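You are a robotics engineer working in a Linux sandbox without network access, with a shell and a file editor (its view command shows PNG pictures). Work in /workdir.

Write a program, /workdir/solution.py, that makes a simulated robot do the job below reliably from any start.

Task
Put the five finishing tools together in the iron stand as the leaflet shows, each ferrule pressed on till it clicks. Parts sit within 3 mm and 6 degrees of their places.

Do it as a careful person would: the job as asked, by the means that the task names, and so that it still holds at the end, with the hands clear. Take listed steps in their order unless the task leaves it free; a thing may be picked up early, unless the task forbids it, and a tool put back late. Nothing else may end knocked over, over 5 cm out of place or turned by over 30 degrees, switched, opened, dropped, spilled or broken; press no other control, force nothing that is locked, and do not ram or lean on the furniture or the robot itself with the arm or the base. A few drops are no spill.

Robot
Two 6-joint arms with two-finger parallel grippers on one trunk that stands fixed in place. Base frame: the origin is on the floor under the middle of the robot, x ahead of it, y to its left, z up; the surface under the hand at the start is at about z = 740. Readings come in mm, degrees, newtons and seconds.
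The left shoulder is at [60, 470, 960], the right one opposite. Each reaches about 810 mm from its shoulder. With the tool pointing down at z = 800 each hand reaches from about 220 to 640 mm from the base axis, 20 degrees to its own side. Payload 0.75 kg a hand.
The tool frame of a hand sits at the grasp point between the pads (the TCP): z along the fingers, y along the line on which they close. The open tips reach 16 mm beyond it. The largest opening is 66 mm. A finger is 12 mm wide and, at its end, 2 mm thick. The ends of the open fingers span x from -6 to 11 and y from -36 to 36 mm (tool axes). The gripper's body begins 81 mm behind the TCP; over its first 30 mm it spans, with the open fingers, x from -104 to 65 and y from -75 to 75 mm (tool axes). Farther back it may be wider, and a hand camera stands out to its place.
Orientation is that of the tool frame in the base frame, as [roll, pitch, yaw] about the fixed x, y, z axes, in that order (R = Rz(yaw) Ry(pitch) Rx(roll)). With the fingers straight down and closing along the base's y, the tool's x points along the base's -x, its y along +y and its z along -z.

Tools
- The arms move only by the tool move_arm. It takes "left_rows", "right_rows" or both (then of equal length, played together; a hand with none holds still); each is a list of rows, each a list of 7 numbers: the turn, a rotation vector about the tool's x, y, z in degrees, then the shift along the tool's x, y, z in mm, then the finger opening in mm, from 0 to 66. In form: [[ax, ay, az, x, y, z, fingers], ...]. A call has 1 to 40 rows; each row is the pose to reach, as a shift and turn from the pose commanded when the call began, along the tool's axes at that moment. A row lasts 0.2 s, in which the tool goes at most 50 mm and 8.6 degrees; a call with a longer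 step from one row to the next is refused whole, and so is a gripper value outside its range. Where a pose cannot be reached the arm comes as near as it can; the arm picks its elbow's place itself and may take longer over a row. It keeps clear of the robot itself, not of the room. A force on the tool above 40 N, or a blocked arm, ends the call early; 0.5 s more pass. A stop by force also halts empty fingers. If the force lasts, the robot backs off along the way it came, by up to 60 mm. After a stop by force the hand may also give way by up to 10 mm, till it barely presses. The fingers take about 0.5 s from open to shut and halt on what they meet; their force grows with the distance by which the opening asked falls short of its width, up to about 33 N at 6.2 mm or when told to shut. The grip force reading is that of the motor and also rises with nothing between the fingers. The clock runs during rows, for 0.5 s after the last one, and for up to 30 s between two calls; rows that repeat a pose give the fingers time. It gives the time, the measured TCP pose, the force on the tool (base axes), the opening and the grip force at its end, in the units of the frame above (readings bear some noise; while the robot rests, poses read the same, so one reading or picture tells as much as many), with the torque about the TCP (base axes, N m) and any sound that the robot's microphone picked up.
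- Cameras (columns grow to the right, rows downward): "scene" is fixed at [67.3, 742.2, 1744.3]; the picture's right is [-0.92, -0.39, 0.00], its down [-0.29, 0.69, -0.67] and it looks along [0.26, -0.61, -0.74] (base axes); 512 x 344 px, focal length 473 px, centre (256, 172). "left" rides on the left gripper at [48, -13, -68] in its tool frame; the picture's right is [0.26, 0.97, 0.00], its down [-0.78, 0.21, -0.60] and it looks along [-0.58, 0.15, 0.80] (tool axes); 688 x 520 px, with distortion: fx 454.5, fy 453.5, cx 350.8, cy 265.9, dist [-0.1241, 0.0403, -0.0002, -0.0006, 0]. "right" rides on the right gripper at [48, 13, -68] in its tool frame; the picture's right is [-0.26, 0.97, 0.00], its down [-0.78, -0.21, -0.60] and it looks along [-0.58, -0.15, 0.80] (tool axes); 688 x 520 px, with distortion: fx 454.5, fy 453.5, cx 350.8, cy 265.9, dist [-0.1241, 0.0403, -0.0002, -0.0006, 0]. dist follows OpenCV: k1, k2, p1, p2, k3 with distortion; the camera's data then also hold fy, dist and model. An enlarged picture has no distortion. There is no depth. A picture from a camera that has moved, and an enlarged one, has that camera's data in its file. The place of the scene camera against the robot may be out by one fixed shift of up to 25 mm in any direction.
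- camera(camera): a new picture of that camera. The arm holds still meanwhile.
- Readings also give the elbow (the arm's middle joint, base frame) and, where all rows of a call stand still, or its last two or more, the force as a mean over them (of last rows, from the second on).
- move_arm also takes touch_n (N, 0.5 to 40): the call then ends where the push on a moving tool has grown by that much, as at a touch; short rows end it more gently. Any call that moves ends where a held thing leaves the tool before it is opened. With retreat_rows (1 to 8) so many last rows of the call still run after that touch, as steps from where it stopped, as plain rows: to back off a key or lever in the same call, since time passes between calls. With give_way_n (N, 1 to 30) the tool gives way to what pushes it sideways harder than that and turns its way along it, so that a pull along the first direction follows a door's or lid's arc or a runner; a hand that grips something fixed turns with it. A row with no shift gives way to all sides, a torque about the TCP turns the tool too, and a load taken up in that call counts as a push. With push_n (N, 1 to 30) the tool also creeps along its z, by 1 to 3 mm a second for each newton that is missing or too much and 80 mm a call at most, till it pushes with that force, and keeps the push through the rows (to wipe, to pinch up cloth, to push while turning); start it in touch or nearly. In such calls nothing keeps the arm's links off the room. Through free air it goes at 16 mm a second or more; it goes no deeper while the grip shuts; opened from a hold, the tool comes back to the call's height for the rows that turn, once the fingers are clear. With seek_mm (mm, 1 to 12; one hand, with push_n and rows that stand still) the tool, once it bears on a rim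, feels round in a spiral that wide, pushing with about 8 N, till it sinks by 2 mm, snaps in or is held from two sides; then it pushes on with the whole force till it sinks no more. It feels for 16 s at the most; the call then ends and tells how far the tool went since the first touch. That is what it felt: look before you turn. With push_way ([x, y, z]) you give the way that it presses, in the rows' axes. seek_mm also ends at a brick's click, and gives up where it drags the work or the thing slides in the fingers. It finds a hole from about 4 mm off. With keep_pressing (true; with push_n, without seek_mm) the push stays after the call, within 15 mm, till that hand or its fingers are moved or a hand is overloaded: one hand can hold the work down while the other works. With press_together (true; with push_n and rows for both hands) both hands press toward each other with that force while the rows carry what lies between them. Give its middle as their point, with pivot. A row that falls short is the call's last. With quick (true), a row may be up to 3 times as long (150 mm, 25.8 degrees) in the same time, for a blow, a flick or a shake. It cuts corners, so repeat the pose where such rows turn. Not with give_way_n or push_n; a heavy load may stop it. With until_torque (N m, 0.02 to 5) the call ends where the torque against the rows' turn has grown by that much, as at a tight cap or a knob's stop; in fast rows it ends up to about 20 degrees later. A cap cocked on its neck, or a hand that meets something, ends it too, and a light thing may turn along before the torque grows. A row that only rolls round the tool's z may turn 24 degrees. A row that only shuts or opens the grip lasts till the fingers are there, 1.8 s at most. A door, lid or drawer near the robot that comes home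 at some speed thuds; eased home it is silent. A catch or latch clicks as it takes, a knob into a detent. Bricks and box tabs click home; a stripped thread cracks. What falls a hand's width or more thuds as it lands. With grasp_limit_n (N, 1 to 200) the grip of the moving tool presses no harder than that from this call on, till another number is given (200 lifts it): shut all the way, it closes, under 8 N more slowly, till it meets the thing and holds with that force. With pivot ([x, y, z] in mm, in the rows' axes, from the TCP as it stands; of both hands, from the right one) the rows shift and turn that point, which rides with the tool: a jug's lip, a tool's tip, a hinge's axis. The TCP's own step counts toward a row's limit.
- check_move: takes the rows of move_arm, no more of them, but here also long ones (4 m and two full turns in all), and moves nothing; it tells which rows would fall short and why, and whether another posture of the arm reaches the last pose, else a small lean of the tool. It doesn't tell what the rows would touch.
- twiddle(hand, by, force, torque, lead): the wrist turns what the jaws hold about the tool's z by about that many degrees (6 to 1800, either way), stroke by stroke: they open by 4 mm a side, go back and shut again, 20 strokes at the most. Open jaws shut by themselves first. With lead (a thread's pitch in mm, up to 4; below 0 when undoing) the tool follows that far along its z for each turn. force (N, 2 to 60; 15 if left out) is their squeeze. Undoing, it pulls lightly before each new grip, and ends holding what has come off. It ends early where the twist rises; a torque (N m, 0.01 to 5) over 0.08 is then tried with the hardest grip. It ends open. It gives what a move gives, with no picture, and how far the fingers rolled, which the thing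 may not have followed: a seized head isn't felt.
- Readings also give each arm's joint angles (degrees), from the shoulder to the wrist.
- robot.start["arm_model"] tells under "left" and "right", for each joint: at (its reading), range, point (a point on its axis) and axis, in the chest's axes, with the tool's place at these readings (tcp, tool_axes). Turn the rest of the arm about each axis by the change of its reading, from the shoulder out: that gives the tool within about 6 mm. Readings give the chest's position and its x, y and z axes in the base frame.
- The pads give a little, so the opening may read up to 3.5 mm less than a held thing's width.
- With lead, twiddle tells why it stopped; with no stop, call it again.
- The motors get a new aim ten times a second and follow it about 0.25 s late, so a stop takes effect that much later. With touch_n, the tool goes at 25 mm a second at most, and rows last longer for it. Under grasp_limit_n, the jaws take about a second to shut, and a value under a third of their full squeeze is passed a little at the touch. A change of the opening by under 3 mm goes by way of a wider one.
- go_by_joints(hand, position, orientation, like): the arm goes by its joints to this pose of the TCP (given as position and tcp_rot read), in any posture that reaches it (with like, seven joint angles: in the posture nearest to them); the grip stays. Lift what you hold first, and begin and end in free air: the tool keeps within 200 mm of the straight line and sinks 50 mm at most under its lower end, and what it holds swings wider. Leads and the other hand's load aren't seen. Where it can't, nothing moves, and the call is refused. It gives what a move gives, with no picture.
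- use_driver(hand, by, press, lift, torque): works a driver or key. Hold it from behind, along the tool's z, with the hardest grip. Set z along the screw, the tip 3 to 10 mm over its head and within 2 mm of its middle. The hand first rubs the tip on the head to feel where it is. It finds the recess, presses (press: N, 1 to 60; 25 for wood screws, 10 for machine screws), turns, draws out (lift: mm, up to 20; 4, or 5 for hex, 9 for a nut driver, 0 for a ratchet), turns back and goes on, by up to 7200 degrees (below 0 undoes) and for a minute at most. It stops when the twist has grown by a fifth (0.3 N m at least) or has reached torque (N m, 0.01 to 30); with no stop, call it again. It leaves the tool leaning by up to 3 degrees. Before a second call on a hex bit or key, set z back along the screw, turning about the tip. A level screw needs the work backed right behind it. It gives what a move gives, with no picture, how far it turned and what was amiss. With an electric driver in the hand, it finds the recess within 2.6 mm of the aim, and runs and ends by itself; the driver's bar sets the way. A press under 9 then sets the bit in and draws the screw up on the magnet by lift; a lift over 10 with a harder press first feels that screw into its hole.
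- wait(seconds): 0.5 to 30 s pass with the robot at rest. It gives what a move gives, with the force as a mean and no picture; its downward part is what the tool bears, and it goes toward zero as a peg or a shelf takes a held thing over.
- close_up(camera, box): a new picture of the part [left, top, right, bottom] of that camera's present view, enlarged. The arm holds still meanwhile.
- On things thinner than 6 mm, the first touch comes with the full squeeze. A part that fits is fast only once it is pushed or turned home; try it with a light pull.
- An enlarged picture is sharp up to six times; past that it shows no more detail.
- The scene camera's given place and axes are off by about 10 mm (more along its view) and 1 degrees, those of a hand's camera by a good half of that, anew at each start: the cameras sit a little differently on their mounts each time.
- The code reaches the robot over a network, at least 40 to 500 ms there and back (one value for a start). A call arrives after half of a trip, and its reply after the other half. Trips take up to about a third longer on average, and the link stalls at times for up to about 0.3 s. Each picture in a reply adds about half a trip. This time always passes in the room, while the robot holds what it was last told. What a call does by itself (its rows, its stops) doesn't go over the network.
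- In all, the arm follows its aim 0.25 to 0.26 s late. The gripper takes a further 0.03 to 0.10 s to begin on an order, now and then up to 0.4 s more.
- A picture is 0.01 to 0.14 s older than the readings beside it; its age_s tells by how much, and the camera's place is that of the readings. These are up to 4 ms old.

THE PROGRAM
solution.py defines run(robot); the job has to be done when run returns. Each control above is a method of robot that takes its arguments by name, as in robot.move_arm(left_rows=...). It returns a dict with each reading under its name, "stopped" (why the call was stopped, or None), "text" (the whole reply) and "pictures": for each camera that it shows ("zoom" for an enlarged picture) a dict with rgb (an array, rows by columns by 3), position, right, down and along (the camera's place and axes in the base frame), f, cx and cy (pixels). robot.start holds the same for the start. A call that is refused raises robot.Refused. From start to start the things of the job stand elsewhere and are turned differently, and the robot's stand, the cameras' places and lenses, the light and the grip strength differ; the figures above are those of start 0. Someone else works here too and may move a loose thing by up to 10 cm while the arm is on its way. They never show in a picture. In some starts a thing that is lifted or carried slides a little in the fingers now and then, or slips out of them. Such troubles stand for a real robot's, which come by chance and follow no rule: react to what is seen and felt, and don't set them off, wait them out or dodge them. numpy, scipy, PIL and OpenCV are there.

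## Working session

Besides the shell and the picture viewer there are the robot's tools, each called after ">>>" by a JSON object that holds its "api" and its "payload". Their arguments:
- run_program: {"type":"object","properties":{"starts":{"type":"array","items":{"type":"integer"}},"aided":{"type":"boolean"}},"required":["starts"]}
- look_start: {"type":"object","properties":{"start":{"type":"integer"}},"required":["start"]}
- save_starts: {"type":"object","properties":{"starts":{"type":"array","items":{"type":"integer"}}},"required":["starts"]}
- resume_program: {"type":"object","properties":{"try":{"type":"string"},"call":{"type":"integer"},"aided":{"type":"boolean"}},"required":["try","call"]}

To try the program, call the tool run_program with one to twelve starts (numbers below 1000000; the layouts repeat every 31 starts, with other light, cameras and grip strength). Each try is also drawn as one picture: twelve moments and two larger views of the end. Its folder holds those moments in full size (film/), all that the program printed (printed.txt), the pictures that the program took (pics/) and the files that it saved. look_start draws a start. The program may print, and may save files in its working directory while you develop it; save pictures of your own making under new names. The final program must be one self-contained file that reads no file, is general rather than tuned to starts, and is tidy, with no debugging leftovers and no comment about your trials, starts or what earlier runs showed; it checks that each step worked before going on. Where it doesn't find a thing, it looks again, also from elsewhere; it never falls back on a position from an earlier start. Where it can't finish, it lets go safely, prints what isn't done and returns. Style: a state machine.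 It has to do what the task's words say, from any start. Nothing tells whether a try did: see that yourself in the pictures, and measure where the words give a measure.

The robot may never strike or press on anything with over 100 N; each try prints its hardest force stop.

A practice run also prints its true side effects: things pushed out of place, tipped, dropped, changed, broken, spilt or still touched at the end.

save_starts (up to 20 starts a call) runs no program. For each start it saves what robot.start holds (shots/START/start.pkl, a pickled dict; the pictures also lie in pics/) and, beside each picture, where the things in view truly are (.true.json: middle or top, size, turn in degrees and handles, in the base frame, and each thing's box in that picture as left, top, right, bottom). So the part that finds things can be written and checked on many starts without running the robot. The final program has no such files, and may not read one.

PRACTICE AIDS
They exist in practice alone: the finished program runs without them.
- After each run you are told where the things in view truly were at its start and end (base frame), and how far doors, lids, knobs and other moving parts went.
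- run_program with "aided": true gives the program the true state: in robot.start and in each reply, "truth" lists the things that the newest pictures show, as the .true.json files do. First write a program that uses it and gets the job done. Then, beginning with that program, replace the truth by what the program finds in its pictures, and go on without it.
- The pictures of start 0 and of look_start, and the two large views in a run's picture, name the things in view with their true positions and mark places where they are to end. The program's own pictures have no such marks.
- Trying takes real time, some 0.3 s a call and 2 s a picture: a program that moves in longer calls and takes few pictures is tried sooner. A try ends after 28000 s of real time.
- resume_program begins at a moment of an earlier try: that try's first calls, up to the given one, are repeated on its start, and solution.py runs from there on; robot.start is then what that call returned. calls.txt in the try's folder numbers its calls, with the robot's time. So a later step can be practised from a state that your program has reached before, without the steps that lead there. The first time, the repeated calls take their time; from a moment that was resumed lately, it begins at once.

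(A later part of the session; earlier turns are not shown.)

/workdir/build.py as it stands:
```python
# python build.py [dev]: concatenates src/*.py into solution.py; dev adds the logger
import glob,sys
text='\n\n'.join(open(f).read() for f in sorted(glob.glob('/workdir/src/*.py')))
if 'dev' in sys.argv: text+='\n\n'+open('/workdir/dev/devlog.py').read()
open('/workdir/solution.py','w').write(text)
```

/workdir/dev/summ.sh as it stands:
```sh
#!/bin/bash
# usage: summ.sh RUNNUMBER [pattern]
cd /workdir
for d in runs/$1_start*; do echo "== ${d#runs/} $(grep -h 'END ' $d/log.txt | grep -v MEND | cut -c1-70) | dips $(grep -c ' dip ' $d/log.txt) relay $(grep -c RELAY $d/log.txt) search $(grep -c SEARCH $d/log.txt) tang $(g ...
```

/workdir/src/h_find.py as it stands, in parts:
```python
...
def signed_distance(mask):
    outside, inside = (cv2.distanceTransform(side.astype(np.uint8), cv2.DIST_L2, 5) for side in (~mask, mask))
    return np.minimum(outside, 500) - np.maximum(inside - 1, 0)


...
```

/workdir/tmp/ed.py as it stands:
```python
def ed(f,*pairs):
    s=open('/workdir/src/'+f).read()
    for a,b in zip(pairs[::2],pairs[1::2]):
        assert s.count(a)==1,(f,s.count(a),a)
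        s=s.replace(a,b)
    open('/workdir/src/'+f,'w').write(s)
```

```bash
cd /workdir && python - <<'E'
import sys,re
sys.path.insert(0,'tmp')
from ed import ed
ed('h_find.py',"return np.minimum(outside, 500) - np.maximum(inside - 1, 0)","return np.minimum(outside, 500) - np.clip(inside - 1, 0, 500)")
E
grep touch tmp/m4.txt | awk '{print $2,$3,$4,$(NF)}' | tr '\n' ';' | cut -c1-900; echo; grep -v " pic[0-9]" tmp/mock4/log.txt | awk '{n=substr($1,2)+0} n>=500 && n<=625' | grep "PICK\|RELAY\|set down\|MISHAP\|turn cost" | cut -c1-130
```

```text
cross -3.1 call 658;cross -3.1 call 658;cross -5.6 call 660;cross -6.0 call 660;cross -6.1 call 660;cross -6.3 call 660;cross -6.3 call 660;cross -7.1 call 661;cross -7.4 call 661;cross -7.9 call 661;cross -8.1 call 661;cross -8.2 call 661;cross -8.2 call 661;cross -9.8 call 662;cross -9.1 call 663;cross -9.1 call 664;cross -8.7 call 699;cross -8.7 call 699;cross -10.1 call 700;cross -9.1 call 700;cross -9.4 call 700;cross -9.8 call 700;cross -9.8 call 700;cross -9.1 call 701;cross -8.0 call 701;cross -6.5 call 701;cross -7.0 call 701;cross -7.4 call 701;cross -7.4 call 701;cross -7.1 call 702;cross -5.1 call 702;cross -4.9 call 702;cross -3.9 call 702;

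[506 t506 c165] PICK bar[ 409.1 -153.5  746.2] right cost 8.2 w13 lean 90f cant 0 slot
[523 t523 c169]   turn cost inf lean 90f cant 0 pinch at [-0.1  0.5 29.1]
[523 t523 c169] RELAY 
[523 t523 c170]   turn cost inf lean 90f cant 0 pinch at [-0.1  0.5 29.1]
[523 t523 c170]   set down [425.1 -95.8 746.5]
[536 t536 c173] PICK ring[535.3 -26.5 748.0] right cost 9.7 w13 lean 67f cant 0 slot
[554 t554 c179]   turn cost inf lean 67f cant -0 pinch at [ 0.6  0.2 28.7]
[554 t554 c179] RELAY 
[554 t554 c180]   turn cost inf lean 67f cant -0 pinch at [ 0.6  0.2 28.7]
[554 t554 c180]   set down [282.7 -23.8 742.2]
[567 t567 c182] PICK ring[272.9  -2.3 747.9] left cost 2.5 w13 lean 66f cant 0 slot
[584 t584 c186]   turn cost 2.0 lean 65f cant -0 pinch at [ 0.8  0.2 28.6]
[613 t613 c192] PICK bar[410.8 -76.1 743.9] left cost 12.1 w13 lean 81f cant 0 slot
[615 t615 c193] MISHAP grip the part has moved
[619 t619 c194] PICK bar[410.6 -75.3 745.8] left cost 3.7 w13 lean 66f cant 0 slot
```

```bash
cd /workdir && awk '{n=substr($1,2)+0} n>=640 && n<=712' tmp/mock4/log.txt | grep -v "steer\|press" | cut -c1-150; grep -n "cross" tmp/mock4/log.txt | grep -v " pic" | head
```

```text
[641 t641 c200]   dip [-0.6  1.4 -0.1]
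[642 t642 c200] SEAT depth 3.4
[648 t648 c200] RELEASE depth 20.0
[653 t653 c200] CHECK 
[654 t654 c201]  pic150 wide l stan:0.98/0.0 gree^:0.93/0.0 blue^:0.92/0.0 whit^:0.94/0.0 red^:0.97/0.0 bar^:0.83/0.1 star^:0.90/0.0 ring^:0.93/0.0 fe
[655 t655 c202]  pic151 zoom l gree^:0.92/0.0 blue^:0.81/0.0 bar^:0.94/0.0 ring^:0.91/0.1 ferr^:0.91/0.0 ferr^:0.91/0.0 ferr^:0.91/0.0
[655 t655 c202]   fault the green tool's bar None [-0.0 -0.0 -0.1] tilt 0.1 yaw 0.6
[655 t655 c202] CHOOSE 
[655 t655 c203] PICK cross[405.5 166.5 748.4] left cost 3.2 w13 lean 73f cant 0 slot
[657 t657 c204]  pic152 wide l cros:0.76/0.0
[658 t658 c205]  pic153 zoom l cros:0.79/0.0
[658 t658 c206]   ident cross [405.5 166.5 748.4] 4 | 13.0 13.6 10.1 19.6 11.8
[660 t660 c206]  pic154 wide l cros:0.76/0.0
[666 t666 c206]   width 11.5
[668 t668 c206] WEIGH_UP 
[669 t669 c207]  pic155 zoom l cros*:0.77/0.1
[669 t669 c207]   ident cross [407.0 165.4 783.9] 5 | 13.3 14.3 10.4 24.2 10.8
[669 t669 c208]   turn cost 2.1 lean 73f cant -0 pinch at [ 0.4 -0.1 28.9]
[669 t669 c208] FIT the blue tool's cross
[671 t671 c209]  pic156 wide l cros*:0.89/0.4 ferr^:0.92/0.0
[675 t675 c210]  pic157 zoom l blue^:0.85/0.0 bar^:0.96/0.1 cros*:0.90/0.2 ferr^:0.92/0.0
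[678 t678 c210]   dip [-1.2  0.6 -0.3]
[680 t680 c210]   lift [-0.6  1.4  2.1]
[681 t681 c210]  pic158 zoom l blue^:0.84/0.0 bar^:0.92/0.1 cros*:0.90/0.0 ferr^:0.93/0.0
[683 t683 c211]   dip [0.3 0.5 1.2]
[685 t685 c211]   lift [1.2 1.0 2.5]
[686 t686 c211]  pic159 zoom l blue^:0.83/0.0 bar^:0.95/0.1 cros*:0.91/0.0 ferr^:0.94/0.0
[689 t689 c211]   dip [-1.3  1.1 -0.3]
[690 t690 c211]   lift [-1.2  0.9  0.7]
[691 t691 c212]  pic160 zoom l bar^:0.95/0.1 cros*:0.89/0.0 ferr^:0.93/0.0
[693 t693 c212]   dip [-0.2  0.1 -5.7]
[693 t693 c212] SEAT depth 5.7
[698 t698 c212] RELEASE depth 20.2
[703 t703 c212] CHECK 
[704 t704 c213]  pic161 wide l stan:0.94/0.0 blue^:0.93/0.0 whit^:0.93/0.0 bar^:0.79/0.1 cros^:0.87/0.4 ferr^:0.77/0.0 ferr^:0.82/0.0 ferr^:0.78/0.0 f
[705 t705 c214]  pic162 zoom l blue^:0.92/0.0 whit^:0.87/0.0 bar^:0.96/0.0 cros^:0.91/0.2 ferr^:0.93/0.0 ferr^:0.91/0.0 ferr^:0.91/0.0
[705 t705 c214]   fault the blue tool's cross None [ 0.0  0.4 -0.4] tilt 0.1 yaw -0.4
[705 t705 c214] CHOOSE 
[705 t705 c216] PICK triangle[ 333.0 -118.2  750.3] right cost 4.6 w13 lean 87 cant 0 slot
[708 t708 c217]  pic163 wide r tria:0.83/0.0
[709 t709 c218]  pic164 zoom r tria:0.81/0.0
[709 t709 c218]   ident triangle [ 333.0 -118.2  750.3] 4 | 5.3 5.0 1.9 2.7 18.3
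30:[19 t19 c23]   ident cross [406.3 167.7 749.0] 1 | 3.5 4.4 3.8 5.1 3.1
41:[29 t29 c32]   ident cross [404.8 166.6 748.7] 2 | 7.8 8.9 8.0 9.8 7.8
61:[47 t47 c46]   ident cross [405.3 166.5 748.5] 3 | 11.6 12.5 10.5 14.9 10.7
478:[655 t655 c203] PICK cross[405.5 166.5 748.4] left cost 3.2 w13 lean 73f cant 0 slot
481:[658 t658 c206]   ident cross [405.5 166.5 748.4] 4 | 13.0 13.6 10.1 19.6 11.8
487:[669 t669 c207]   ident cross [407.0 165.4 783.9] 5 | 13.3 14.3 10.4 24.2 10.8
489:[669 t669 c208] FIT the blue tool's cross
517:[705 t705 c214]   fault the blue tool's cross None [ 0.0  0.4 -0.4] tilt 0.1 yaw -0.4
595:[833 t833 c240]   fault the blue tool's cross None [-0.1  0.1 -0.3] tilt 0.1 yaw -0.4
613:[837 t837 c241]   fault the blue tool's cross None [-0.1  0.1 -0.3] tilt 0.1 yaw -0.4
```

```bash
cd /workdir && python build.py dev; python -c "import solution"; rm -rf tmp/src_026; cp -r src tmp/src_026; rm -rf runs/02[0-3]_*/snap runs/019_*/snap; echo 75 > tmp/CAP
```

```text
(no output)
```

>>> {"api": "run_program", "payload": {"starts": [94,31,37,40,12,13,14,15,16,20,21,22]}}

```text
start 94: the program ran to its end; ended at 1466 s after 795 calls; force stops 0; side effects: none; picture: runs/026_start94/film.png
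truly, at the start (base frame, mm): iron tool stand middle [511.0, 54.0, 757.0], turned 91.0 degrees; red handle middle [453.0, 27.0, 785.0], turned 44.0 degrees; star head middle [410.0, -41.0, 749.0], turned -110.0 degrees; yellow handle middle [479.0, 271.0, 785.0], turned -82.0 degrees; ring head middle [575.0, -49.0, 748.0], turned 138.0 degrees; green handle middle [444.0, 128.0, 785.0], turned 112.0 degrees; bar head middle [573.0, -136.0, 762.0], turned 45.0 degrees; blue handle middle [581.0, 272.0, 785.0], turned 86.0 degrees; cross head middle [338.0, 108.0, 748.0], turned 30.0 degrees; white handle middle [358.0, 30.0, 785.0], turned 171.0 degrees; triangle head middle [563.0, -212.0, 750.0], turned 93.0 degrees; ferrule middle [313.0, -19.0, 747.0], turned -166.0 degrees; ferrule middle [395.0, -92.0, 747.0], turned 161.0 degrees; ferrule middle [631.0, -238.0, 747.0], turned 18.0 degrees; ferrule middle [574.0, 113.0, 747.0], turned -169.0 degrees; ferrule middle [360.0, -229.0, 747.0], turned 90.0 degrees
truly, at the end (base frame, mm): iron tool stand middle [511.0, 54.0, 757.0], turned 91.0 degrees; red handle middle [512.0, -46.0, 795.0], turned 38.0 degrees; star head middle [511.0, -46.0, 845.0], turned 92.0 degrees; yellow handle middle [512.0, 4.0, 795.0], turned 29.0 degrees; ring head middle [511.0, 4.0, 845.0], turned 92.0 degrees; green handle middle [511.0, 54.0, 795.0], turned 110.0 degrees; bar head middle [511.0, 54.0, 845.0], turned -90.0 degrees; blue handle middle [511.0, 104.0, 795.0], turned 60.0 degrees; cross head middle [511.0, 104.0, 845.0], turned 91.0 degrees; white handle middle [510.0, 154.0, 795.0], turned -151.0 degrees; triangle head middle [511.0, 157.0, 845.0], turned -29.0 degrees; ferrule middle [512.0, 4.0, 833.0],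 turned -70.0 degrees; ferrule middle [511.0, 54.0, 833.0], turned -165.0 degrees; ferrule middle [512.0, -46.0, 833.0], turned 85.0 degrees; ferrule middle [510.0, 154.0, 833.0], turned 123.0 degrees; ferrule middle [511.0, 104.0, 833.0], turned -32.0 degrees

start 31: the program ran to its end; ended at 1039 s after 635 calls; force stops 0; side effects: none; picture: runs/026_start31/film.png
truly, at the start (base frame, mm): iron tool stand middle [510.0, 30.0, 757.0], turned -90.0 degrees; red handle middle [580.0, 164.0, 785.0], turned -111.0 degrees; star head middle [327.0, -52.0, 749.0], turned -35.0 degrees; yellow handle middle [334.0, -1.0, 785.0], turned -89.0 degrees; ring head middle [419.0, 197.0, 748.0], turned 107.0 degrees; green handle middle [312.0, 218.0, 785.0], turned -180.0 degrees; bar head middle [287.0, -138.0, 746.0], turned 52.0 degrees; blue handle middle [572.0, 49.0, 785.0], turned 55.0 degrees; cross head middle [377.0, 131.0, 748.0], turned -113.0 degrees; white handle middle [420.0, 28.0, 785.0], turned 95.0 degrees; triangle head middle [342.0, -215.0, 750.0], turned 169.0 degrees; ferrule middle [398.0, 68.0, 747.0], turned 90.0 degrees; ferrule middle [570.0, 117.0, 747.0], turned -118.0 degrees; ferrule middle [547.0, 274.0, 747.0], turned 27.0 degrees; ferrule middle [369.0, 219.0, 747.0], turned -4.0 degrees; ferrule middle [415.0, -51.0, 747.0], turned -62.0 degrees
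truly, at the end (base frame, mm): iron tool stand middle [510.0, 30.0, 757.0], turned -90.0 degrees; red handle middle [510.0, 130.0, 795.0], turned -118.0 degrees; star head middle [509.0, 129.0, 845.0], turned 127.0 degrees; yellow handle middle [510.0, 80.0, 795.0], turned -94.0 degrees; ring head middle [510.0, 80.0, 845.0], turned 131.0 degrees; green handle middle [510.0, 30.0, 795.0], turned -51.0 degrees; bar head middle [510.0, 30.0, 845.0], turned 90.0 degrees; blue handle middle [510.0, -20.0, 795.0], turned 132.0 degrees; cross head middle [511.0, -20.0, 845.0], turned 89.0 degrees; white handle middle [510.0, -70.0, 795.0], turned 76.0 degrees; triangle head middle [508.0, -73.0, 845.0], turned 150.0 degrees; ferrule middle [510.0, 130.0, 833.0], turned 9.0 degrees; ferrule middle [510.0, 80.0, 833.0], turned -116.0 degrees; ferrule middle [510.0, 30.0, 833.0], turned 53.0 degrees; ferrule middle [510.0, -70.0, 833.0], turned -106.0 degrees; ferrule middle [510.0, -20.0, 833.0], turned -70.0 degrees
truly, parts that move: brown mailer left inner wall turns from 90 (shut) to 0 (open) degrees: -0 at the start, -0 to -0 on the way, -0 at the end

start 37: the program ran to its end; ended at 1207 s after 744 calls; force stops 0; side effects: none; picture: runs/026_start37/film.png
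truly, at the start (base frame, mm): iron tool stand middle [560.0, 180.0, 757.0], turned -90.0 degrees; red handle middle [539.0, 375.0, 785.0], turned 41.0 degrees; star head middle [617.0, -65.0, 749.0], turned -88.0 degrees; yellow handle middle [457.0, 211.0, 785.0], turned 30.0 degrees; ring head middle [478.0, -86.0, 748.0], turned -93.0 degrees; green handle middle [599.0, 399.0, 785.0], turned -17.0 degrees; bar head middle [372.0, -88.0, 746.0], turned -166.0 degrees; blue handle middle [632.0, 181.0, 785.0], turned 174.0 degrees; cross head middle [587.0, 26.0, 748.0], turned 35.0 degrees; white handle middle [632.0, 134.0, 785.0], turned -174.0 degrees; triangle head middle [413.0, 303.0, 750.0], turned 83.0 degrees; ferrule middle [634.0, 350.0, 747.0], turned 31.0 degrees; ferrule middle [382.0, 169.0, 747.0], turned 30.0 degrees; ferrule middle [501.0, 68.0, 747.0], turned -88.0 degrees; ferrule middle [497.0, 137.0, 747.0], turned -126.0 degrees; ferrule middle [619.0, -142.0, 747.0], turned -41.0 degrees
truly, at the end (base frame, mm): iron tool stand middle [560.0, 180.0, 757.0], turned -90.0 degrees; red handle middle [560.0, 280.0, 795.0], turned 22.0 degrees; star head middle [560.0, 281.0, 845.0], turned 54.0 degrees; yellow handle middle [560.0, 230.0, 795.0], turned 36.0 degrees; ring head middle [560.0, 230.0, 845.0], turned 128.0 degrees; green handle middle [560.0, 180.0, 795.0], turned -28.0 degrees; bar head middle [560.0, 179.0, 845.0], turned 91.0 degrees; blue handle middle [560.0, 130.0, 795.0], turned -148.0 degrees; cross head middle [561.0, 130.0, 845.0], turned 0.0 degrees; white handle middle [560.0, 80.0, 795.0], turned -153.0 degrees; triangle head middle [558.0, 77.0, 845.0], turned 150.0 degrees; ferrule middle [560.0, 130.0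, 833.0], turned -115.0 degrees; ferrule middle [560.0, 280.0, 833.0], turned 3.0 degrees; ferrule middle [560.0, 230.0, 833.0], turned -158.0 degrees; ferrule middle [560.0, 80.0, 833.0], turned 19.0 degrees; brown mailer left outer wall middle [335.0, -483.0, 741.0], turned to -0.0 degrees (shut 90.0, open 0.0)
truly, parts that move: brown mailer left outer wall turns from 90 (shut) to 0 (open) degrees: -0 at the start, -0 to -0 on the way, -0 at the end; brown mailer left inner wall turns from 90 (shut) to 0 (open) degrees: -0 at the start, -0 to -0 on the way, -0 at the end; brown mailer left wall top turns from 90 (shut) to 0 (open) degrees: -0 at the start, -0 to -0 on the way, -0 at the end; brown mailer left lid wing turns from 90 (shut) to 0 (open) degrees: 0 at the start, 0 to 0 on the way, 0 at the end; brown mailer left back ear turns from 90 (shut) to 0 (open) degrees: 0 at the start, 0 to 0 on the way, 0 at the end

start 40: the program ran to its end; ended at 1203 s after 690 calls; force stops 0; side effects: none; picture: runs/026_start40/film.png
truly, at the start (base frame, mm): iron tool stand middle [510.0, 30.0, 757.0], turned -90.0 degrees; red handle middle [560.0, 185.0, 785.0], turned -78.0 degrees; star head middle [433.0, -50.0, 749.0], turned 21.0 degrees; yellow handle middle [454.0, 212.0, 785.0], turned 75.0 degrees; ring head middle [527.0, -266.0, 748.0], turned 41.0 degrees; green handle middle [513.0, 239.0, 785.0], turned -95.0 degrees; bar head middle [414.0, 31.0, 746.0], turned -174.0 degrees; blue handle middle [413.0, 292.0, 785.0], turned -2.0 degrees; cross head middle [576.0, -23.0, 748.0], turned 136.0 degrees; white handle middle [357.0, 186.0, 785.0], turned 4.0 degrees; triangle head middle [372.0, -61.0, 750.0],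 turned -72.0 degrees; ferrule middle [272.0, 147.0, 747.0], turned -9.0 degrees; ferrule middle [404.0, 112.0, 747.0], turned 64.0 degrees; ferrule middle [578.0, 61.0, 747.0], turned 103.0 degrees; ferrule middle [635.0, -270.0, 747.0], turned 143.0 degrees; ferrule middle [366.0, 29.0, 747.0], turned -106.0 degrees
truly, at the end (base frame, mm): iron tool stand middle [510.0, 30.0, 757.0], turned -90.0 degrees; red handle middle [510.0, 130.0, 795.0], turned -87.0 degrees; star head middle [510.0, 131.0, 845.0], turned -16.0 degrees; yellow handle middle [510.0, 80.0, 795.0], turned 5.0 degrees; ring head middle [510.0, 80.0, 845.0], turned 117.0 degrees; green handle middle [510.0, 30.0, 795.0], turned -149.0 degrees; blue handle middle [510.0, -20.0, 795.0], turned -102.0 degrees; cross head middle [510.0, -20.0, 845.0], turned 90.0 degrees; white handle middle [510.0, -70.0, 795.0], turned 61.0 degrees; triangle head middle [508.0, -73.0, 845.0], turned 150.0 degrees; ferrule middle [510.0, -20.0, 833.0], turned -10.0 degrees; ferrule middle [510.0, 30.0, 833.0], turned 117.0 degrees; ferrule middle [510.0, -70.0, 833.0], turned 164.0 degrees; ferrule middle [510.0, 80.0, 833.0], turned -124.0 degrees; red wedge middle [435.0, 445.0, 751.0], turned -90.0 degrees; banded wax cake middle [445.0, -460.0, 748.0], turned -94.0 degrees

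start 12: the program ran to its end; ended at 1164 s after 704 calls; force stops 0; side effects: none; picture: runs/026_start12/film.png
truly, at the start (base frame, mm): iron tool stand middle [507.0, 40.0, 757.0], turned -90.0 degrees; red handle middle [412.0, 315.0, 785.0], turned 25.0 degrees; star head middle [375.0, 79.0, 749.0], turned -145.0 degrees; yellow handle middle [571.0, 253.0, 785.0], turned -61.0 degrees; ring head middle [351.0, -12.0, 748.0], turned -82.0 degrees; green handle middle [474.0, 256.0, 785.0], turned 163.0 degrees; bar head middle [516.0, -134.0, 746.0], turned -109.0 degrees; blue handle middle [574.0, 117.0, 785.0], turned -63.0 degrees; cross head middle [442.0, -204.0, 748.0], turned -75.0 degrees; white handle middle [657.0, 291.0, 785.0], turned 47.0 degrees; triangle head middle [482.0, -239.0, 750.0], turned 78.0 degrees; ferrule middle [452.0, 111.0, 747.0], turned 97.0 degrees; ferrule middle [272.0, 52.0, 747.0], turned -84.0 degrees; ferrule middle [360.0, -83.0, 747.0], turned 148.0 degrees; ferrule middle [516.0, 265.0, 747.0], turned -15.0 degrees; ferrule middle [433.0, 30.0, 747.0], turned 48.0 degrees
truly, at the end (base frame, mm): iron tool stand middle [507.0, 40.0, 757.0], turned -90.0 degrees; red handle middle [508.0, 140.0, 795.0], turned 12.0 degrees; star head middle [509.0, 141.0, 845.0], turned -18.0 degrees; yellow handle middle [507.0, 90.0, 795.0], turned -83.0 degrees; ring head middle [507.0, 89.0, 845.0], turned 130.0 degrees; green handle middle [507.0, 40.0, 795.0], turned 131.0 degrees; bar head middle [507.0, 39.0, 845.0], turned 91.0 degrees; blue handle middle [507.0, -10.0, 795.0], turned -93.0 degrees; cross head middle [506.0, -10.0, 845.0], turned -180.0 degrees; white handle middle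 [506.0, -60.0, 795.0], turned 15.0 degrees; triangle head middle [505.0, -63.0, 845.0], turned 150.0 degrees; ferrule middle [507.0, 90.0, 833.0], turned 128.0 degrees; ferrule middle [506.0, -60.0, 833.0], turned -109.0 degrees; ferrule middle [507.0, 40.0, 833.0], turned 115.0 degrees; ferrule middle [507.0, -10.0, 833.0], turned 44.0 degrees; ferrule middle [508.0, 140.0, 833.0], turned -41.0 degrees

start 13: the program ran to its end; ended at 1263 s after 690 calls; force stops 0; side effects: none; picture: runs/026_start13/film.png
truly, at the start (base frame, mm): iron tool stand middle [560.0, 80.0, 757.0], turned -90.0 degrees; red handle middle [737.0, 371.0, 785.0], turned -18.0 degrees; star head middle [439.0, 142.0, 749.0], turned 2.0 degrees; yellow handle middle [374.0, 360.0, 785.0], turned 104.0 degrees; ring head middle [486.0, -40.0, 748.0], turned -63.0 degrees; green handle middle [464.0, 70.0, 785.0], turned -79.0 degrees; bar head middle [338.0, -157.0, 746.0], turned -112.0 degrees; blue handle middle [640.0, 40.0, 785.0], turned 121.0 degrees; cross head middle [328.0, 21.0, 748.0], turned -107.0 degrees; white handle middle [646.0, 333.0, 785.0], turned 84.0 degrees; triangle head middle [410.0, -178.0, 750.0], turned -150.0 degrees; ferrule middle [490.0, 113.0, 747.0], turned -131.0 degrees; ferrule middle [413.0, -21.0, 747.0], turned 103.0 degrees; ferrule middle [447.0, 193.0, 747.0], turned -68.0 degrees; ferrule middle [630.0, 132.0, 747.0], turned 128.0 degrees; ferrule middle [507.0, 250.0, 747.0], turned 56.0 degrees
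truly, at the end (base frame, mm): iron tool stand middle [560.0, 80.0, 757.0], turned -90.0 degrees; yellow handle middle [560.0, 130.0, 795.0], turned -172.0 degrees; ring head middle [560.0, 131.0, 845.0], turned 112.0 degrees; green handle middle [560.0, 80.0, 795.0], turned -33.0 degrees; bar head middle [560.0, 80.0, 845.0], turned 91.0 degrees; blue handle middle [560.0, 30.0, 795.0], turned 150.0 degrees; cross head middle [560.0, 31.0, 845.0], turned 89.0 degrees; white handle middle [560.0, -20.0, 795.0], turned 32.0 degrees; triangle head middle [558.0, -23.0, 845.0], turned 150.0 degrees; ferrule middle [560.0, -20.0, 833.0], turned -152.0 degrees; ferrule middle [560.0, 30.0, 833.0], turned 161.0 degrees; brown mailer left inner wall middle [335.0, -519.0, 741.0], turned to -0.0 degrees (shut 90.0, open 0.0); brown mailer left wall top middle [335.0, -550.0, 741.0], turned to -0.0 degrees (shut 90.0, open 0.0); brown mailer left outer wall middle [335.0, -582.0, 741.0], turned to -0.0 degrees (shut 90.0, open 0.0); letter m type middle [485.0, 420.0, 752.0], turned -90.0 degrees; brown mailer left back ear middle [414.0, -593.0, 741.0], turned to 0.0 degrees (shut 90.0, open 0.0)
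truly, parts that move: brown mailer left inner wall turns from 90 (shut) to 0 (open) degrees: -0 at the start, -0 to -0 on the way, -0 at the end; brown mailer left wall top turns from 90 (shut) to 0 (open) degrees: -0 at the start, -0 to -0 on the way, -0 at the end; brown mailer left outer wall turns from 90 (shut) to 0 (open) degrees: -0 at the start, -0 to -0 on the way, -0 at the end; brown mailer left back ear turns from 90 (shut) to 0 (open) degrees: 0 at the start, 0 to 0 on the way, 0 at the end

start 14: the program ran to its end; ended at 1266 s after 709 calls; force stops 0; side effects: none; picture: runs/026_start14/film.png
truly, at the start (base frame, mm): iron tool stand middle [553.0, 86.0, 757.0], turned -87.0 degrees; red handle middle [474.0, 290.0, 785.0], turned 61.0 degrees; star head middle [402.0, 169.0, 749.0], turned -121.0 degrees; yellow handle middle [298.0, 255.0, 785.0], turned 41.0 degrees; ring head middle [687.0, -175.0, 748.0], turned 134.0 degrees; green handle middle [426.0, 303.0, 785.0], turned 137.0 degrees; bar head middle [390.0, -90.0, 746.0], turned -42.0 degrees; blue handle middle [458.0, 222.0, 785.0], turned 109.0 degrees; cross head middle [464.0, -66.0, 748.0], turned 104.0 degrees; white handle middle [344.0, 67.0, 785.0], turned 3.0 degrees; triangle head middle [442.0, 4.0, 750.0], turned -118.0 degrees; ferrule middle [365.0, -24.0, 747.0], turned -147.0 degrees; ferrule middle [590.0, 334.0, 747.0], turned -31.0 degrees; ferrule middle [577.0, 282.0, 747.0], turned 52.0 degrees; ferrule middle [570.0, -68.0, 747.0], turned 72.0 degrees; ferrule middle [409.0, -253.0, 747.0], turned 140.0 degrees
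truly, at the end (base frame, mm): iron tool stand middle [553.0, 86.0, 757.0], turned -87.0 degrees; red handle middle [548.0, 186.0, 795.0], turned 50.0 degrees; star head middle [548.0, 185.0, 845.0], turned 129.0 degrees; yellow handle middle [551.0, 136.0, 795.0], turned 14.0 degrees; ring head middle [551.0, 136.0, 845.0], turned 140.0 degrees; green handle middle [553.0, 86.0, 795.0], turned 94.0 degrees; bar head middle [553.0, 85.0, 845.0], turned 92.0 degrees; blue handle middle [556.0, 35.0, 795.0], turned 31.0 degrees; cross head middle [556.0, 35.0, 845.0], turned 93.0 degrees; white handle middle [558.0, -14.0, 795.0], turned -16.0 degrees; triangle head middle [556.0, -17.0, 845.0], turned 152.0 degrees; ferrule middle [558.0, -14.0, 833.0], turned 40.0 degrees; ferrule middle [556.0, 35.0, 833.0], turned -134.0 degrees; brown mailer left inner wall middle [285.0, -519.0, 741.0], turned to -0.0 degrees (shut 90.0, open 0.0); red wedge middle [435.0, 495.0, 751.0], turned -90.0 degrees; letter m type middle [435.0, 420.0, 752.0], turned -90.0 degrees
truly, parts that move: brown mailer left inner wall turns from 90 (shut) to 0 (open) degrees: -0 at the start, -0 to -0 on the way, -0 at the end

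start 15: the program ran to its end; ended at 1279 s after 673 calls; force stops 0; side effects: none; picture: runs/026_start15/film.png
truly, at the start (base frame, mm): iron tool stand middle [504.0, 73.0, 757.0], turned -92.0 degrees; red handle middle [582.0, 344.0, 785.0], turned 112.0 degrees; star head middle [583.0, 48.0, 749.0], turned -112.0 degrees; yellow handle middle [364.0, -59.0, 785.0], turned 85.0 degrees; ring head middle [516.0, -191.0, 748.0], turned -59.0 degrees; green handle middle [438.0, 180.0, 785.0], turned 101.0 degrees; bar head middle [302.0, 93.0, 746.0], turned -123.0 degrees; blue handle middle [485.0, 248.0, 785.0], turned 50.0 degrees; cross head middle [430.0, 32.0, 748.0], turned 24.0 degrees; white handle middle [571.0, -13.0, 785.0], turned 154.0 degrees; triangle head middle [659.0, -168.0, 750.0], turned 153.0 degrees; ferrule middle [393.0, 235.0, 747.0], turned -26.0 degrees; ferrule middle [250.0, -30.0, 747.0], turned 92.0 degrees; ferrule middle [565.0, 121.0, 747.0], turned 8.0 degrees; ferrule middle [339.0, 188.0, 747.0], turned 130.0 degrees; ferrule middle [392.0, 120.0, 747.0], turned -125.0 degrees
truly, at the end (base frame, mm): iron tool stand middle [504.0, 73.0, 757.0], turned -92.0 degrees; red handle middle [509.0, 173.0, 795.0], turned 98.0 degrees; yellow handle middle [507.0, 123.0, 795.0], turned 89.0 degrees; ring head middle [507.0, 123.0, 845.0], turned 129.0 degrees; green handle middle [504.0, 73.0, 795.0], turned 110.0 degrees; bar head middle [504.0, 73.0, 845.0], turned 87.0 degrees; blue handle middle [502.0, 23.0, 795.0], turned 115.0 degrees; cross head middle [503.0, 23.0, 845.0], turned 177.0 degrees; white handle middle [501.0, -27.0, 795.0], turned 146.0 degrees; triangle head middle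 [499.0, -30.0, 845.0], turned 147.0 degrees; ferrule middle [504.0, 73.0, 833.0], turned -143.0 degrees; ferrule middle [501.0, -27.0, 833.0], turned -16.0 degrees; ferrule middle [507.0, 123.0, 833.0], turned 8.0 degrees; ferrule middle [502.0, 23.0, 833.0], turned -160.0 degrees; brown mailer left inner wall middle [285.0, -519.0, 741.0], turned to -0.0 degrees (shut 90.0, open 0.0); brown mailer left wall top middle [285.0, -550.0, 741.0], turned to -0.0 degrees (shut 90.0, open 0.0)
truly, parts that move: brown mailer left inner wall turns from 90 (shut) to 0 (open) degrees: -0 at the start, -0 to -0 on the way, -0 at the end; brown mailer left wall top turns from 90 (shut) to 0 (open) degrees: -0 at the start, -0 to -0 on the way, -0 at the end

start 16: the program ran to its end; ended at 1215 s after 687 calls; force stops 0; side effects: none; picture: runs/026_start16/film.png
truly, at the start (base frame, mm): iron tool stand middle [495.0, 0.0, 757.0], turned -84.0 degrees; red handle middle [489.0, 286.0, 785.0], turned -5.0 degrees; star head middle [384.0, -18.0, 749.0], turned 104.0 degrees; yellow handle middle [434.0, 183.0, 785.0], turned 88.0 degrees; ring head middle [484.0, -269.0, 748.0], turned -169.0 degrees; green handle middle [572.0, 10.0, 785.0], turned 127.0 degrees; bar head middle [514.0, -225.0, 746.0], turned -59.0 degrees; blue handle middle [355.0, 187.0, 785.0], turned -64.0 degrees; cross head middle [330.0, -10.0, 748.0], turned -6.0 degrees; white handle middle [385.0, 118.0, 785.0], turned -69.0 degrees; triangle head middle [352.0, -115.0, 750.0], turned 103.0 degrees; ferrule middle [582.0, 175.0, 747.0], turned -157.0 degrees; ferrule middle [513.0, 170.0, 747.0], turned 68.0 degrees; ferrule middle [274.0, 259.0, 747.0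], turned -30.0 degrees; ferrule middle [584.0, -45.0, 747.0], turned -122.0 degrees; ferrule middle [621.0, -226.0, 747.0], turned -9.0 degrees
truly, at the end (base frame, mm): iron tool stand middle [495.0, 0.0, 757.0], turned -84.0 degrees; red handle middle [485.0, 100.0, 795.0], turned 99.0 degrees; star head middle [484.0, 99.0, 845.0], turned 131.0 degrees; yellow handle middle [489.0, 50.0, 795.0], turned 75.0 degrees; ring head middle [489.0, 50.0, 845.0], turned 109.0 degrees; green handle middle [495.0, 0.0, 795.0], turned 147.0 degrees; bar head middle [495.0, 0.0, 845.0], turned 94.0 degrees; blue handle middle [500.0, -49.0, 795.0], turned 80.0 degrees; cross head middle [500.0, -49.0, 845.0], turned -174.0 degrees; white handle middle [505.0, -99.0, 795.0], turned -18.0 degrees; triangle head middle [504.0, -102.0, 845.0], turned 157.0 degrees; ferrule middle [495.0, 0.0, 833.0], turned 151.0 degrees; ferrule middle [485.0, 100.0, 833.0], turned 148.0 degrees; ferrule middle [500.0, -49.0, 833.0], turned 67.0 degrees; ferrule middle [489.0, 50.0, 833.0], turned -180.0 degrees; ferrule middle [505.0, -99.0, 833.0], turned 28.0 degrees

start 20: the program ran to its end; ended at 1430 s after 885 calls; force stops 0; side effects: none; picture: runs/026_start20/film.png
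truly, at the start (base frame, mm): iron tool stand middle [553.0, 56.0, 757.0], turned 87.0 degrees; red handle middle [383.0, 210.0, 785.0], turned -54.0 degrees; star head middle [557.0, -217.0, 749.0], turned -62.0 degrees; yellow handle middle [729.0, 368.0, 785.0], turned -123.0 degrees; ring head middle [575.0, -168.0, 748.0], turned 6.0 degrees; green handle middle [465.0, 232.0, 785.0], turned 60.0 degrees; bar head middle [479.0, -207.0, 746.0], turned -33.0 degrees; blue handle middle [662.0, 378.0, 785.0], turned -54.0 degrees; cross head middle [364.0, 54.0, 748.0], turned 130.0 degrees; white handle middle [441.0, 97.0, 785.0], turned -150.0 degrees; triangle head middle [691.0, -180.0, 750.0], turned -17.0 degrees; ferrule middle [491.0, 175.0, 747.0], turned -103.0 degrees; ferrule middle [377.0, -21.0, 747.0], turned 122.0 degrees; ferrule middle [356.0, -71.0, 747.0], turned 154.0 degrees; ferrule middle [360.0, -177.0, 747.0], turned 67.0 degrees; ferrule middle [412.0, -149.0, 747.0], turned -70.0 degrees
truly, at the end (base frame, mm): iron tool stand middle [553.0, 56.0, 757.0], turned 87.0 degrees; red handle middle [548.0, -43.0, 795.0], turned 143.0 degrees; star head middle [547.0, -43.0, 845.0], turned 87.0 degrees; yellow handle middle [551.0, 6.0, 795.0], turned -173.0 degrees; ring head middle [551.0, 6.0, 845.0], turned 54.0 degrees; green handle middle [553.0, 56.0, 795.0], turned 174.0 degrees; bar head middle [554.0, 56.0, 845.0], turned 85.0 degrees; blue handle middle [557.0, 106.0, 795.0], turned -82.0 degrees; cross head middle [557.0, 105.0, 845.0], turned -3.0 degrees; white handle middle [559.0, 156.0, 795.0], turned -93.0 degrees; triangle head middle [556.0, 156.0, 845.0], turned 87.0 degrees; ferrule middle [553.0, 56.0,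 833.0], turned -142.0 degrees; ferrule middle [548.0, -43.0, 833.0], turned 104.0 degrees; ferrule middle [551.0, 6.0, 833.0], turned 167.0 degrees; ferrule middle [557.0, 106.0, 833.0], turned 52.0 degrees; ferrule middle [559.0, 156.0, 833.0], turned -102.0 degrees

start 21: the program ran to its end; ended at 1260 s after 625 calls; force stops 0; side effects: none; picture: runs/026_start21/film.png
truly, at the start (base frame, mm): iron tool stand middle [507.0, -3.0, 757.0], turned -93.0 degrees; red handle middle [436.0, 83.0, 785.0], turned 78.0 degrees; star head middle [574.0, 154.0, 749.0], turned 8.0 degrees; yellow handle middle [463.0, 194.0, 785.0], turned -148.0 degrees; ring head middle [316.0, -133.0, 748.0], turned 13.0 degrees; green handle middle [379.0, 102.0, 785.0], turned -161.0 degrees; bar head middle [580.0, -282.0, 746.0], turned -107.0 degrees; blue handle middle [326.0, 0.0, 785.0], turned -81.0 degrees; cross head middle [436.0, -111.0, 748.0], turned -129.0 degrees; white handle middle [320.0, 66.0, 785.0], turned 1.0 degrees; triangle head middle [446.0, -238.0, 750.0], turned 71.0 degrees; ferrule middle [581.0, 91.0, 747.0], turned 64.0 degrees; ferrule middle [299.0, 261.0, 747.0], turned 54.0 degrees; ferrule middle [466.0, 267.0, 747.0], turned -93.0 degrees; ferrule middle [577.0, 45.0, 747.0], turned 127.0 degrees; ferrule middle [373.0, 25.0, 747.0], turned -174.0 degrees
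truly, at the end (base frame, mm): iron tool stand middle [507.0, -3.0, 757.0], turned -93.0 degrees; red handle middle [513.0, 97.0, 795.0], turned 77.0 degrees; yellow handle middle [510.0, 47.0, 795.0], turned 178.0 degrees; ring head middle [510.0, 47.0, 845.0], turned 109.0 degrees; green handle middle [507.0, -3.0, 795.0], turned -177.0 degrees; bar head middle [507.0, -3.0, 845.0], turned 86.0 degrees; blue handle middle [504.0, -53.0, 795.0], turned -97.0 degrees; cross head middle [504.0, -53.0, 845.0], turned 176.0 degrees; white handle middle [501.0, -103.0, 795.0], turned -26.0 degrees; triangle head middle [499.0, -105.0, 845.0], turned 146.0 degrees; ferrule middle [501.0, -103.0, 833.0], turned 103.0 degrees; ferrule middle [504.0, -53.0, 833.0], turned -68.0 degrees; ferrule middle [507.0, -3.0, 833.0], turned 10.0 degrees; ferrule middle [510.0, 47.0, 833.0], turned 51.0 degrees; banded wax cake middle [445.0, -460.0, 748.0], turned -94.0 degrees; letter m type middle [435.0, 370.0, 752.0], turned -90.0 degrees

start 22: the program ran to its end; ended at 1293 s after 745 calls; force stops 0; side effects: none; picture: runs/026_start22/film.png
truly, at the start (base frame, mm): iron tool stand middle [493.0, 17.0, 757.0], turned -88.0 degrees; red handle middle [291.0, 273.0, 785.0], turned 122.0 degrees; star head middle [578.0, -225.0, 749.0], turned 135.0 degrees; yellow handle middle [398.0, 6.0, 785.0], turned -18.0 degrees; ring head middle [572.0, 110.0, 748.0], turned -45.0 degrees; green handle middle [525.0, 204.0, 785.0], turned 170.0 degrees; bar head middle [443.0, -250.0, 746.0], turned -178.0 degrees; blue handle middle [429.0, 165.0, 785.0], turned 118.0 degrees; cross head middle [663.0, -259.0, 748.0], turned 93.0 degrees; white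 handle middle [429.0, -87.0, 785.0], turned -151.0 degrees; triangle head middle [327.0, -110.0, 750.0], turned 31.0 degrees; ferrule middle [464.0, 249.0, 747.0], turned 114.0 degrees; ferrule middle [412.0, 57.0, 747.0], turned 62.0 degrees; ferrule middle [334.0, 91.0, 747.0], turned -75.0 degrees; ferrule middle [511.0, -266.0, 747.0], turned 103.0 degrees; ferrule middle [563.0, -54.0, 747.0], turned 57.0 degrees
truly, at the end (base frame, mm): iron tool stand middle [493.0, 17.0, 757.0], turned -88.0 degrees; yellow handle middle [492.0, 67.0, 795.0], turned -6.0 degrees; green handle middle [494.0, 17.0, 795.0], turned 129.0 degrees; bar head middle [494.0, 17.0, 845.0], turned 91.0 degrees; blue handle middle [495.0, -33.0, 795.0], turned -34.0 degrees; cross head middle [496.0, -33.0, 845.0], turned 94.0 degrees; white handle middle [497.0, -83.0, 795.0], turned -163.0 degrees; triangle head middle [496.0, -86.0, 845.0], turned 152.0 degrees; ferrule middle [492.0, 67.0, 833.0], turned 90.0 degrees; ferrule middle [494.0, 17.0, 833.0], turned -73.0 degrees; ferrule middle [495.0, -33.0, 833.0], turned 88.0 degrees; ferrule middle [497.0, -83.0, 833.0], turned 80.0 degrees; banded wax cake middle [445.0, -460.0, 748.0], turned -94.0 degrees; brown mailer left inner wall middle [285.0, -569.0, 741.0], turned to -0.0 degrees (shut 90.0, open 0.0); brown mailer left wall top middle [285.0, -600.0, 741.0], turned to -0.0 degrees (shut 90.0, open 0.0); brown mailer left outer wall middle [285.0, -632.0, 741.0], turned to -0.0 degrees (shut 90.0, open 0.0)
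truly, parts that move: brown mailer left inner wall turns from 90 (shut) to 0 (open) degrees: -0 at the start, -0 to -0 on the way, -0 at the end; brown mailer left wall top turns from 90 (shut) to 0 (open) degrees: -0 at the start, -0 to -0 on the way, -0 at the end; brown mailer left outer wall turns from 90 (shut) to 0 (open) degrees: -0 at the start, -0 to -0 on the way, -0 at the end
```

```bash
cd /workdir; dev/summ.sh 026 2>&1 | cut -c1-220 | head -200
```

```text
== 026_start12 [704 t1164 c288] END real 34 min, rss 944 MB | dips 15 relay 1 search 1 tang 0
[75] SHOVE bar[ 511.2 -137.0  745.5] right cost 12.3 [-66.0   0.0   0.0] -> [ 464.6 -118.4
[575] MISHAP grip the part has moved
== 026_start13 [690 t1263 c303] END real 36 min, rss 258 MB | dips 17 relay 1 search 2 tang 0
[123] DOUBT_STAND 
== 026_start14 [709 t1265 c297] END real 36 min, rss 312 MB | dips 15 relay 3 search 1 tang 1
== 026_start15 [673 t1279 c258] END real 35 min, rss 258 MB | dips 16 relay 2 search 0 tang 0
[584] MISHAP grip the part is not to be seen
== 026_start16 [687 t1215 c289] END real 35 min, rss 259 MB | dips 18 relay 1 search 1 tang 0
[572] MEND the green tool's bar
== 026_start20 [885 t1430 c273] END real 38 min, rss 259 MB | dips 39 relay 2 search 0 tang 0
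[86] DOUBT_STAND 
[211] MISHAP fit the part does not go in
== 026_start21 [625 t1259 c286] END real 35 min, rss 260 MB | dips 17 relay 1 search 0 tang 0
== 026_start22 [745 t1292 c280] END real 36 min, rss 977 MB | dips 18 relay 2 search 1 tang 0
== 026_start31 [635 t1039 c225] END real 30 min, rss 250 MB | dips 17 relay 0 search 0 tang 0
== 026_start37 [744 t1207 c267] END real 34 min, rss 260 MB | dips 16 relay 4 search 1 tang 0
== 026_start40 [690 t1203 c272] END real 34 min, rss 289 MB | dips 21 relay 2 search 0 tang 0
== 026_start94 [795 t1466 c339] END real 40 min, rss 387 MB | dips 15 relay 3 search 3 tang 1
[121] STOPPED stopped in row 7 (right hand): the held thing left the tool; the commanded p
[123] MISHAP pick_up the move was stopped
[457] MISHAP grip the part is not to be seen
[616] MISHAP grip the part is not to be seen
```

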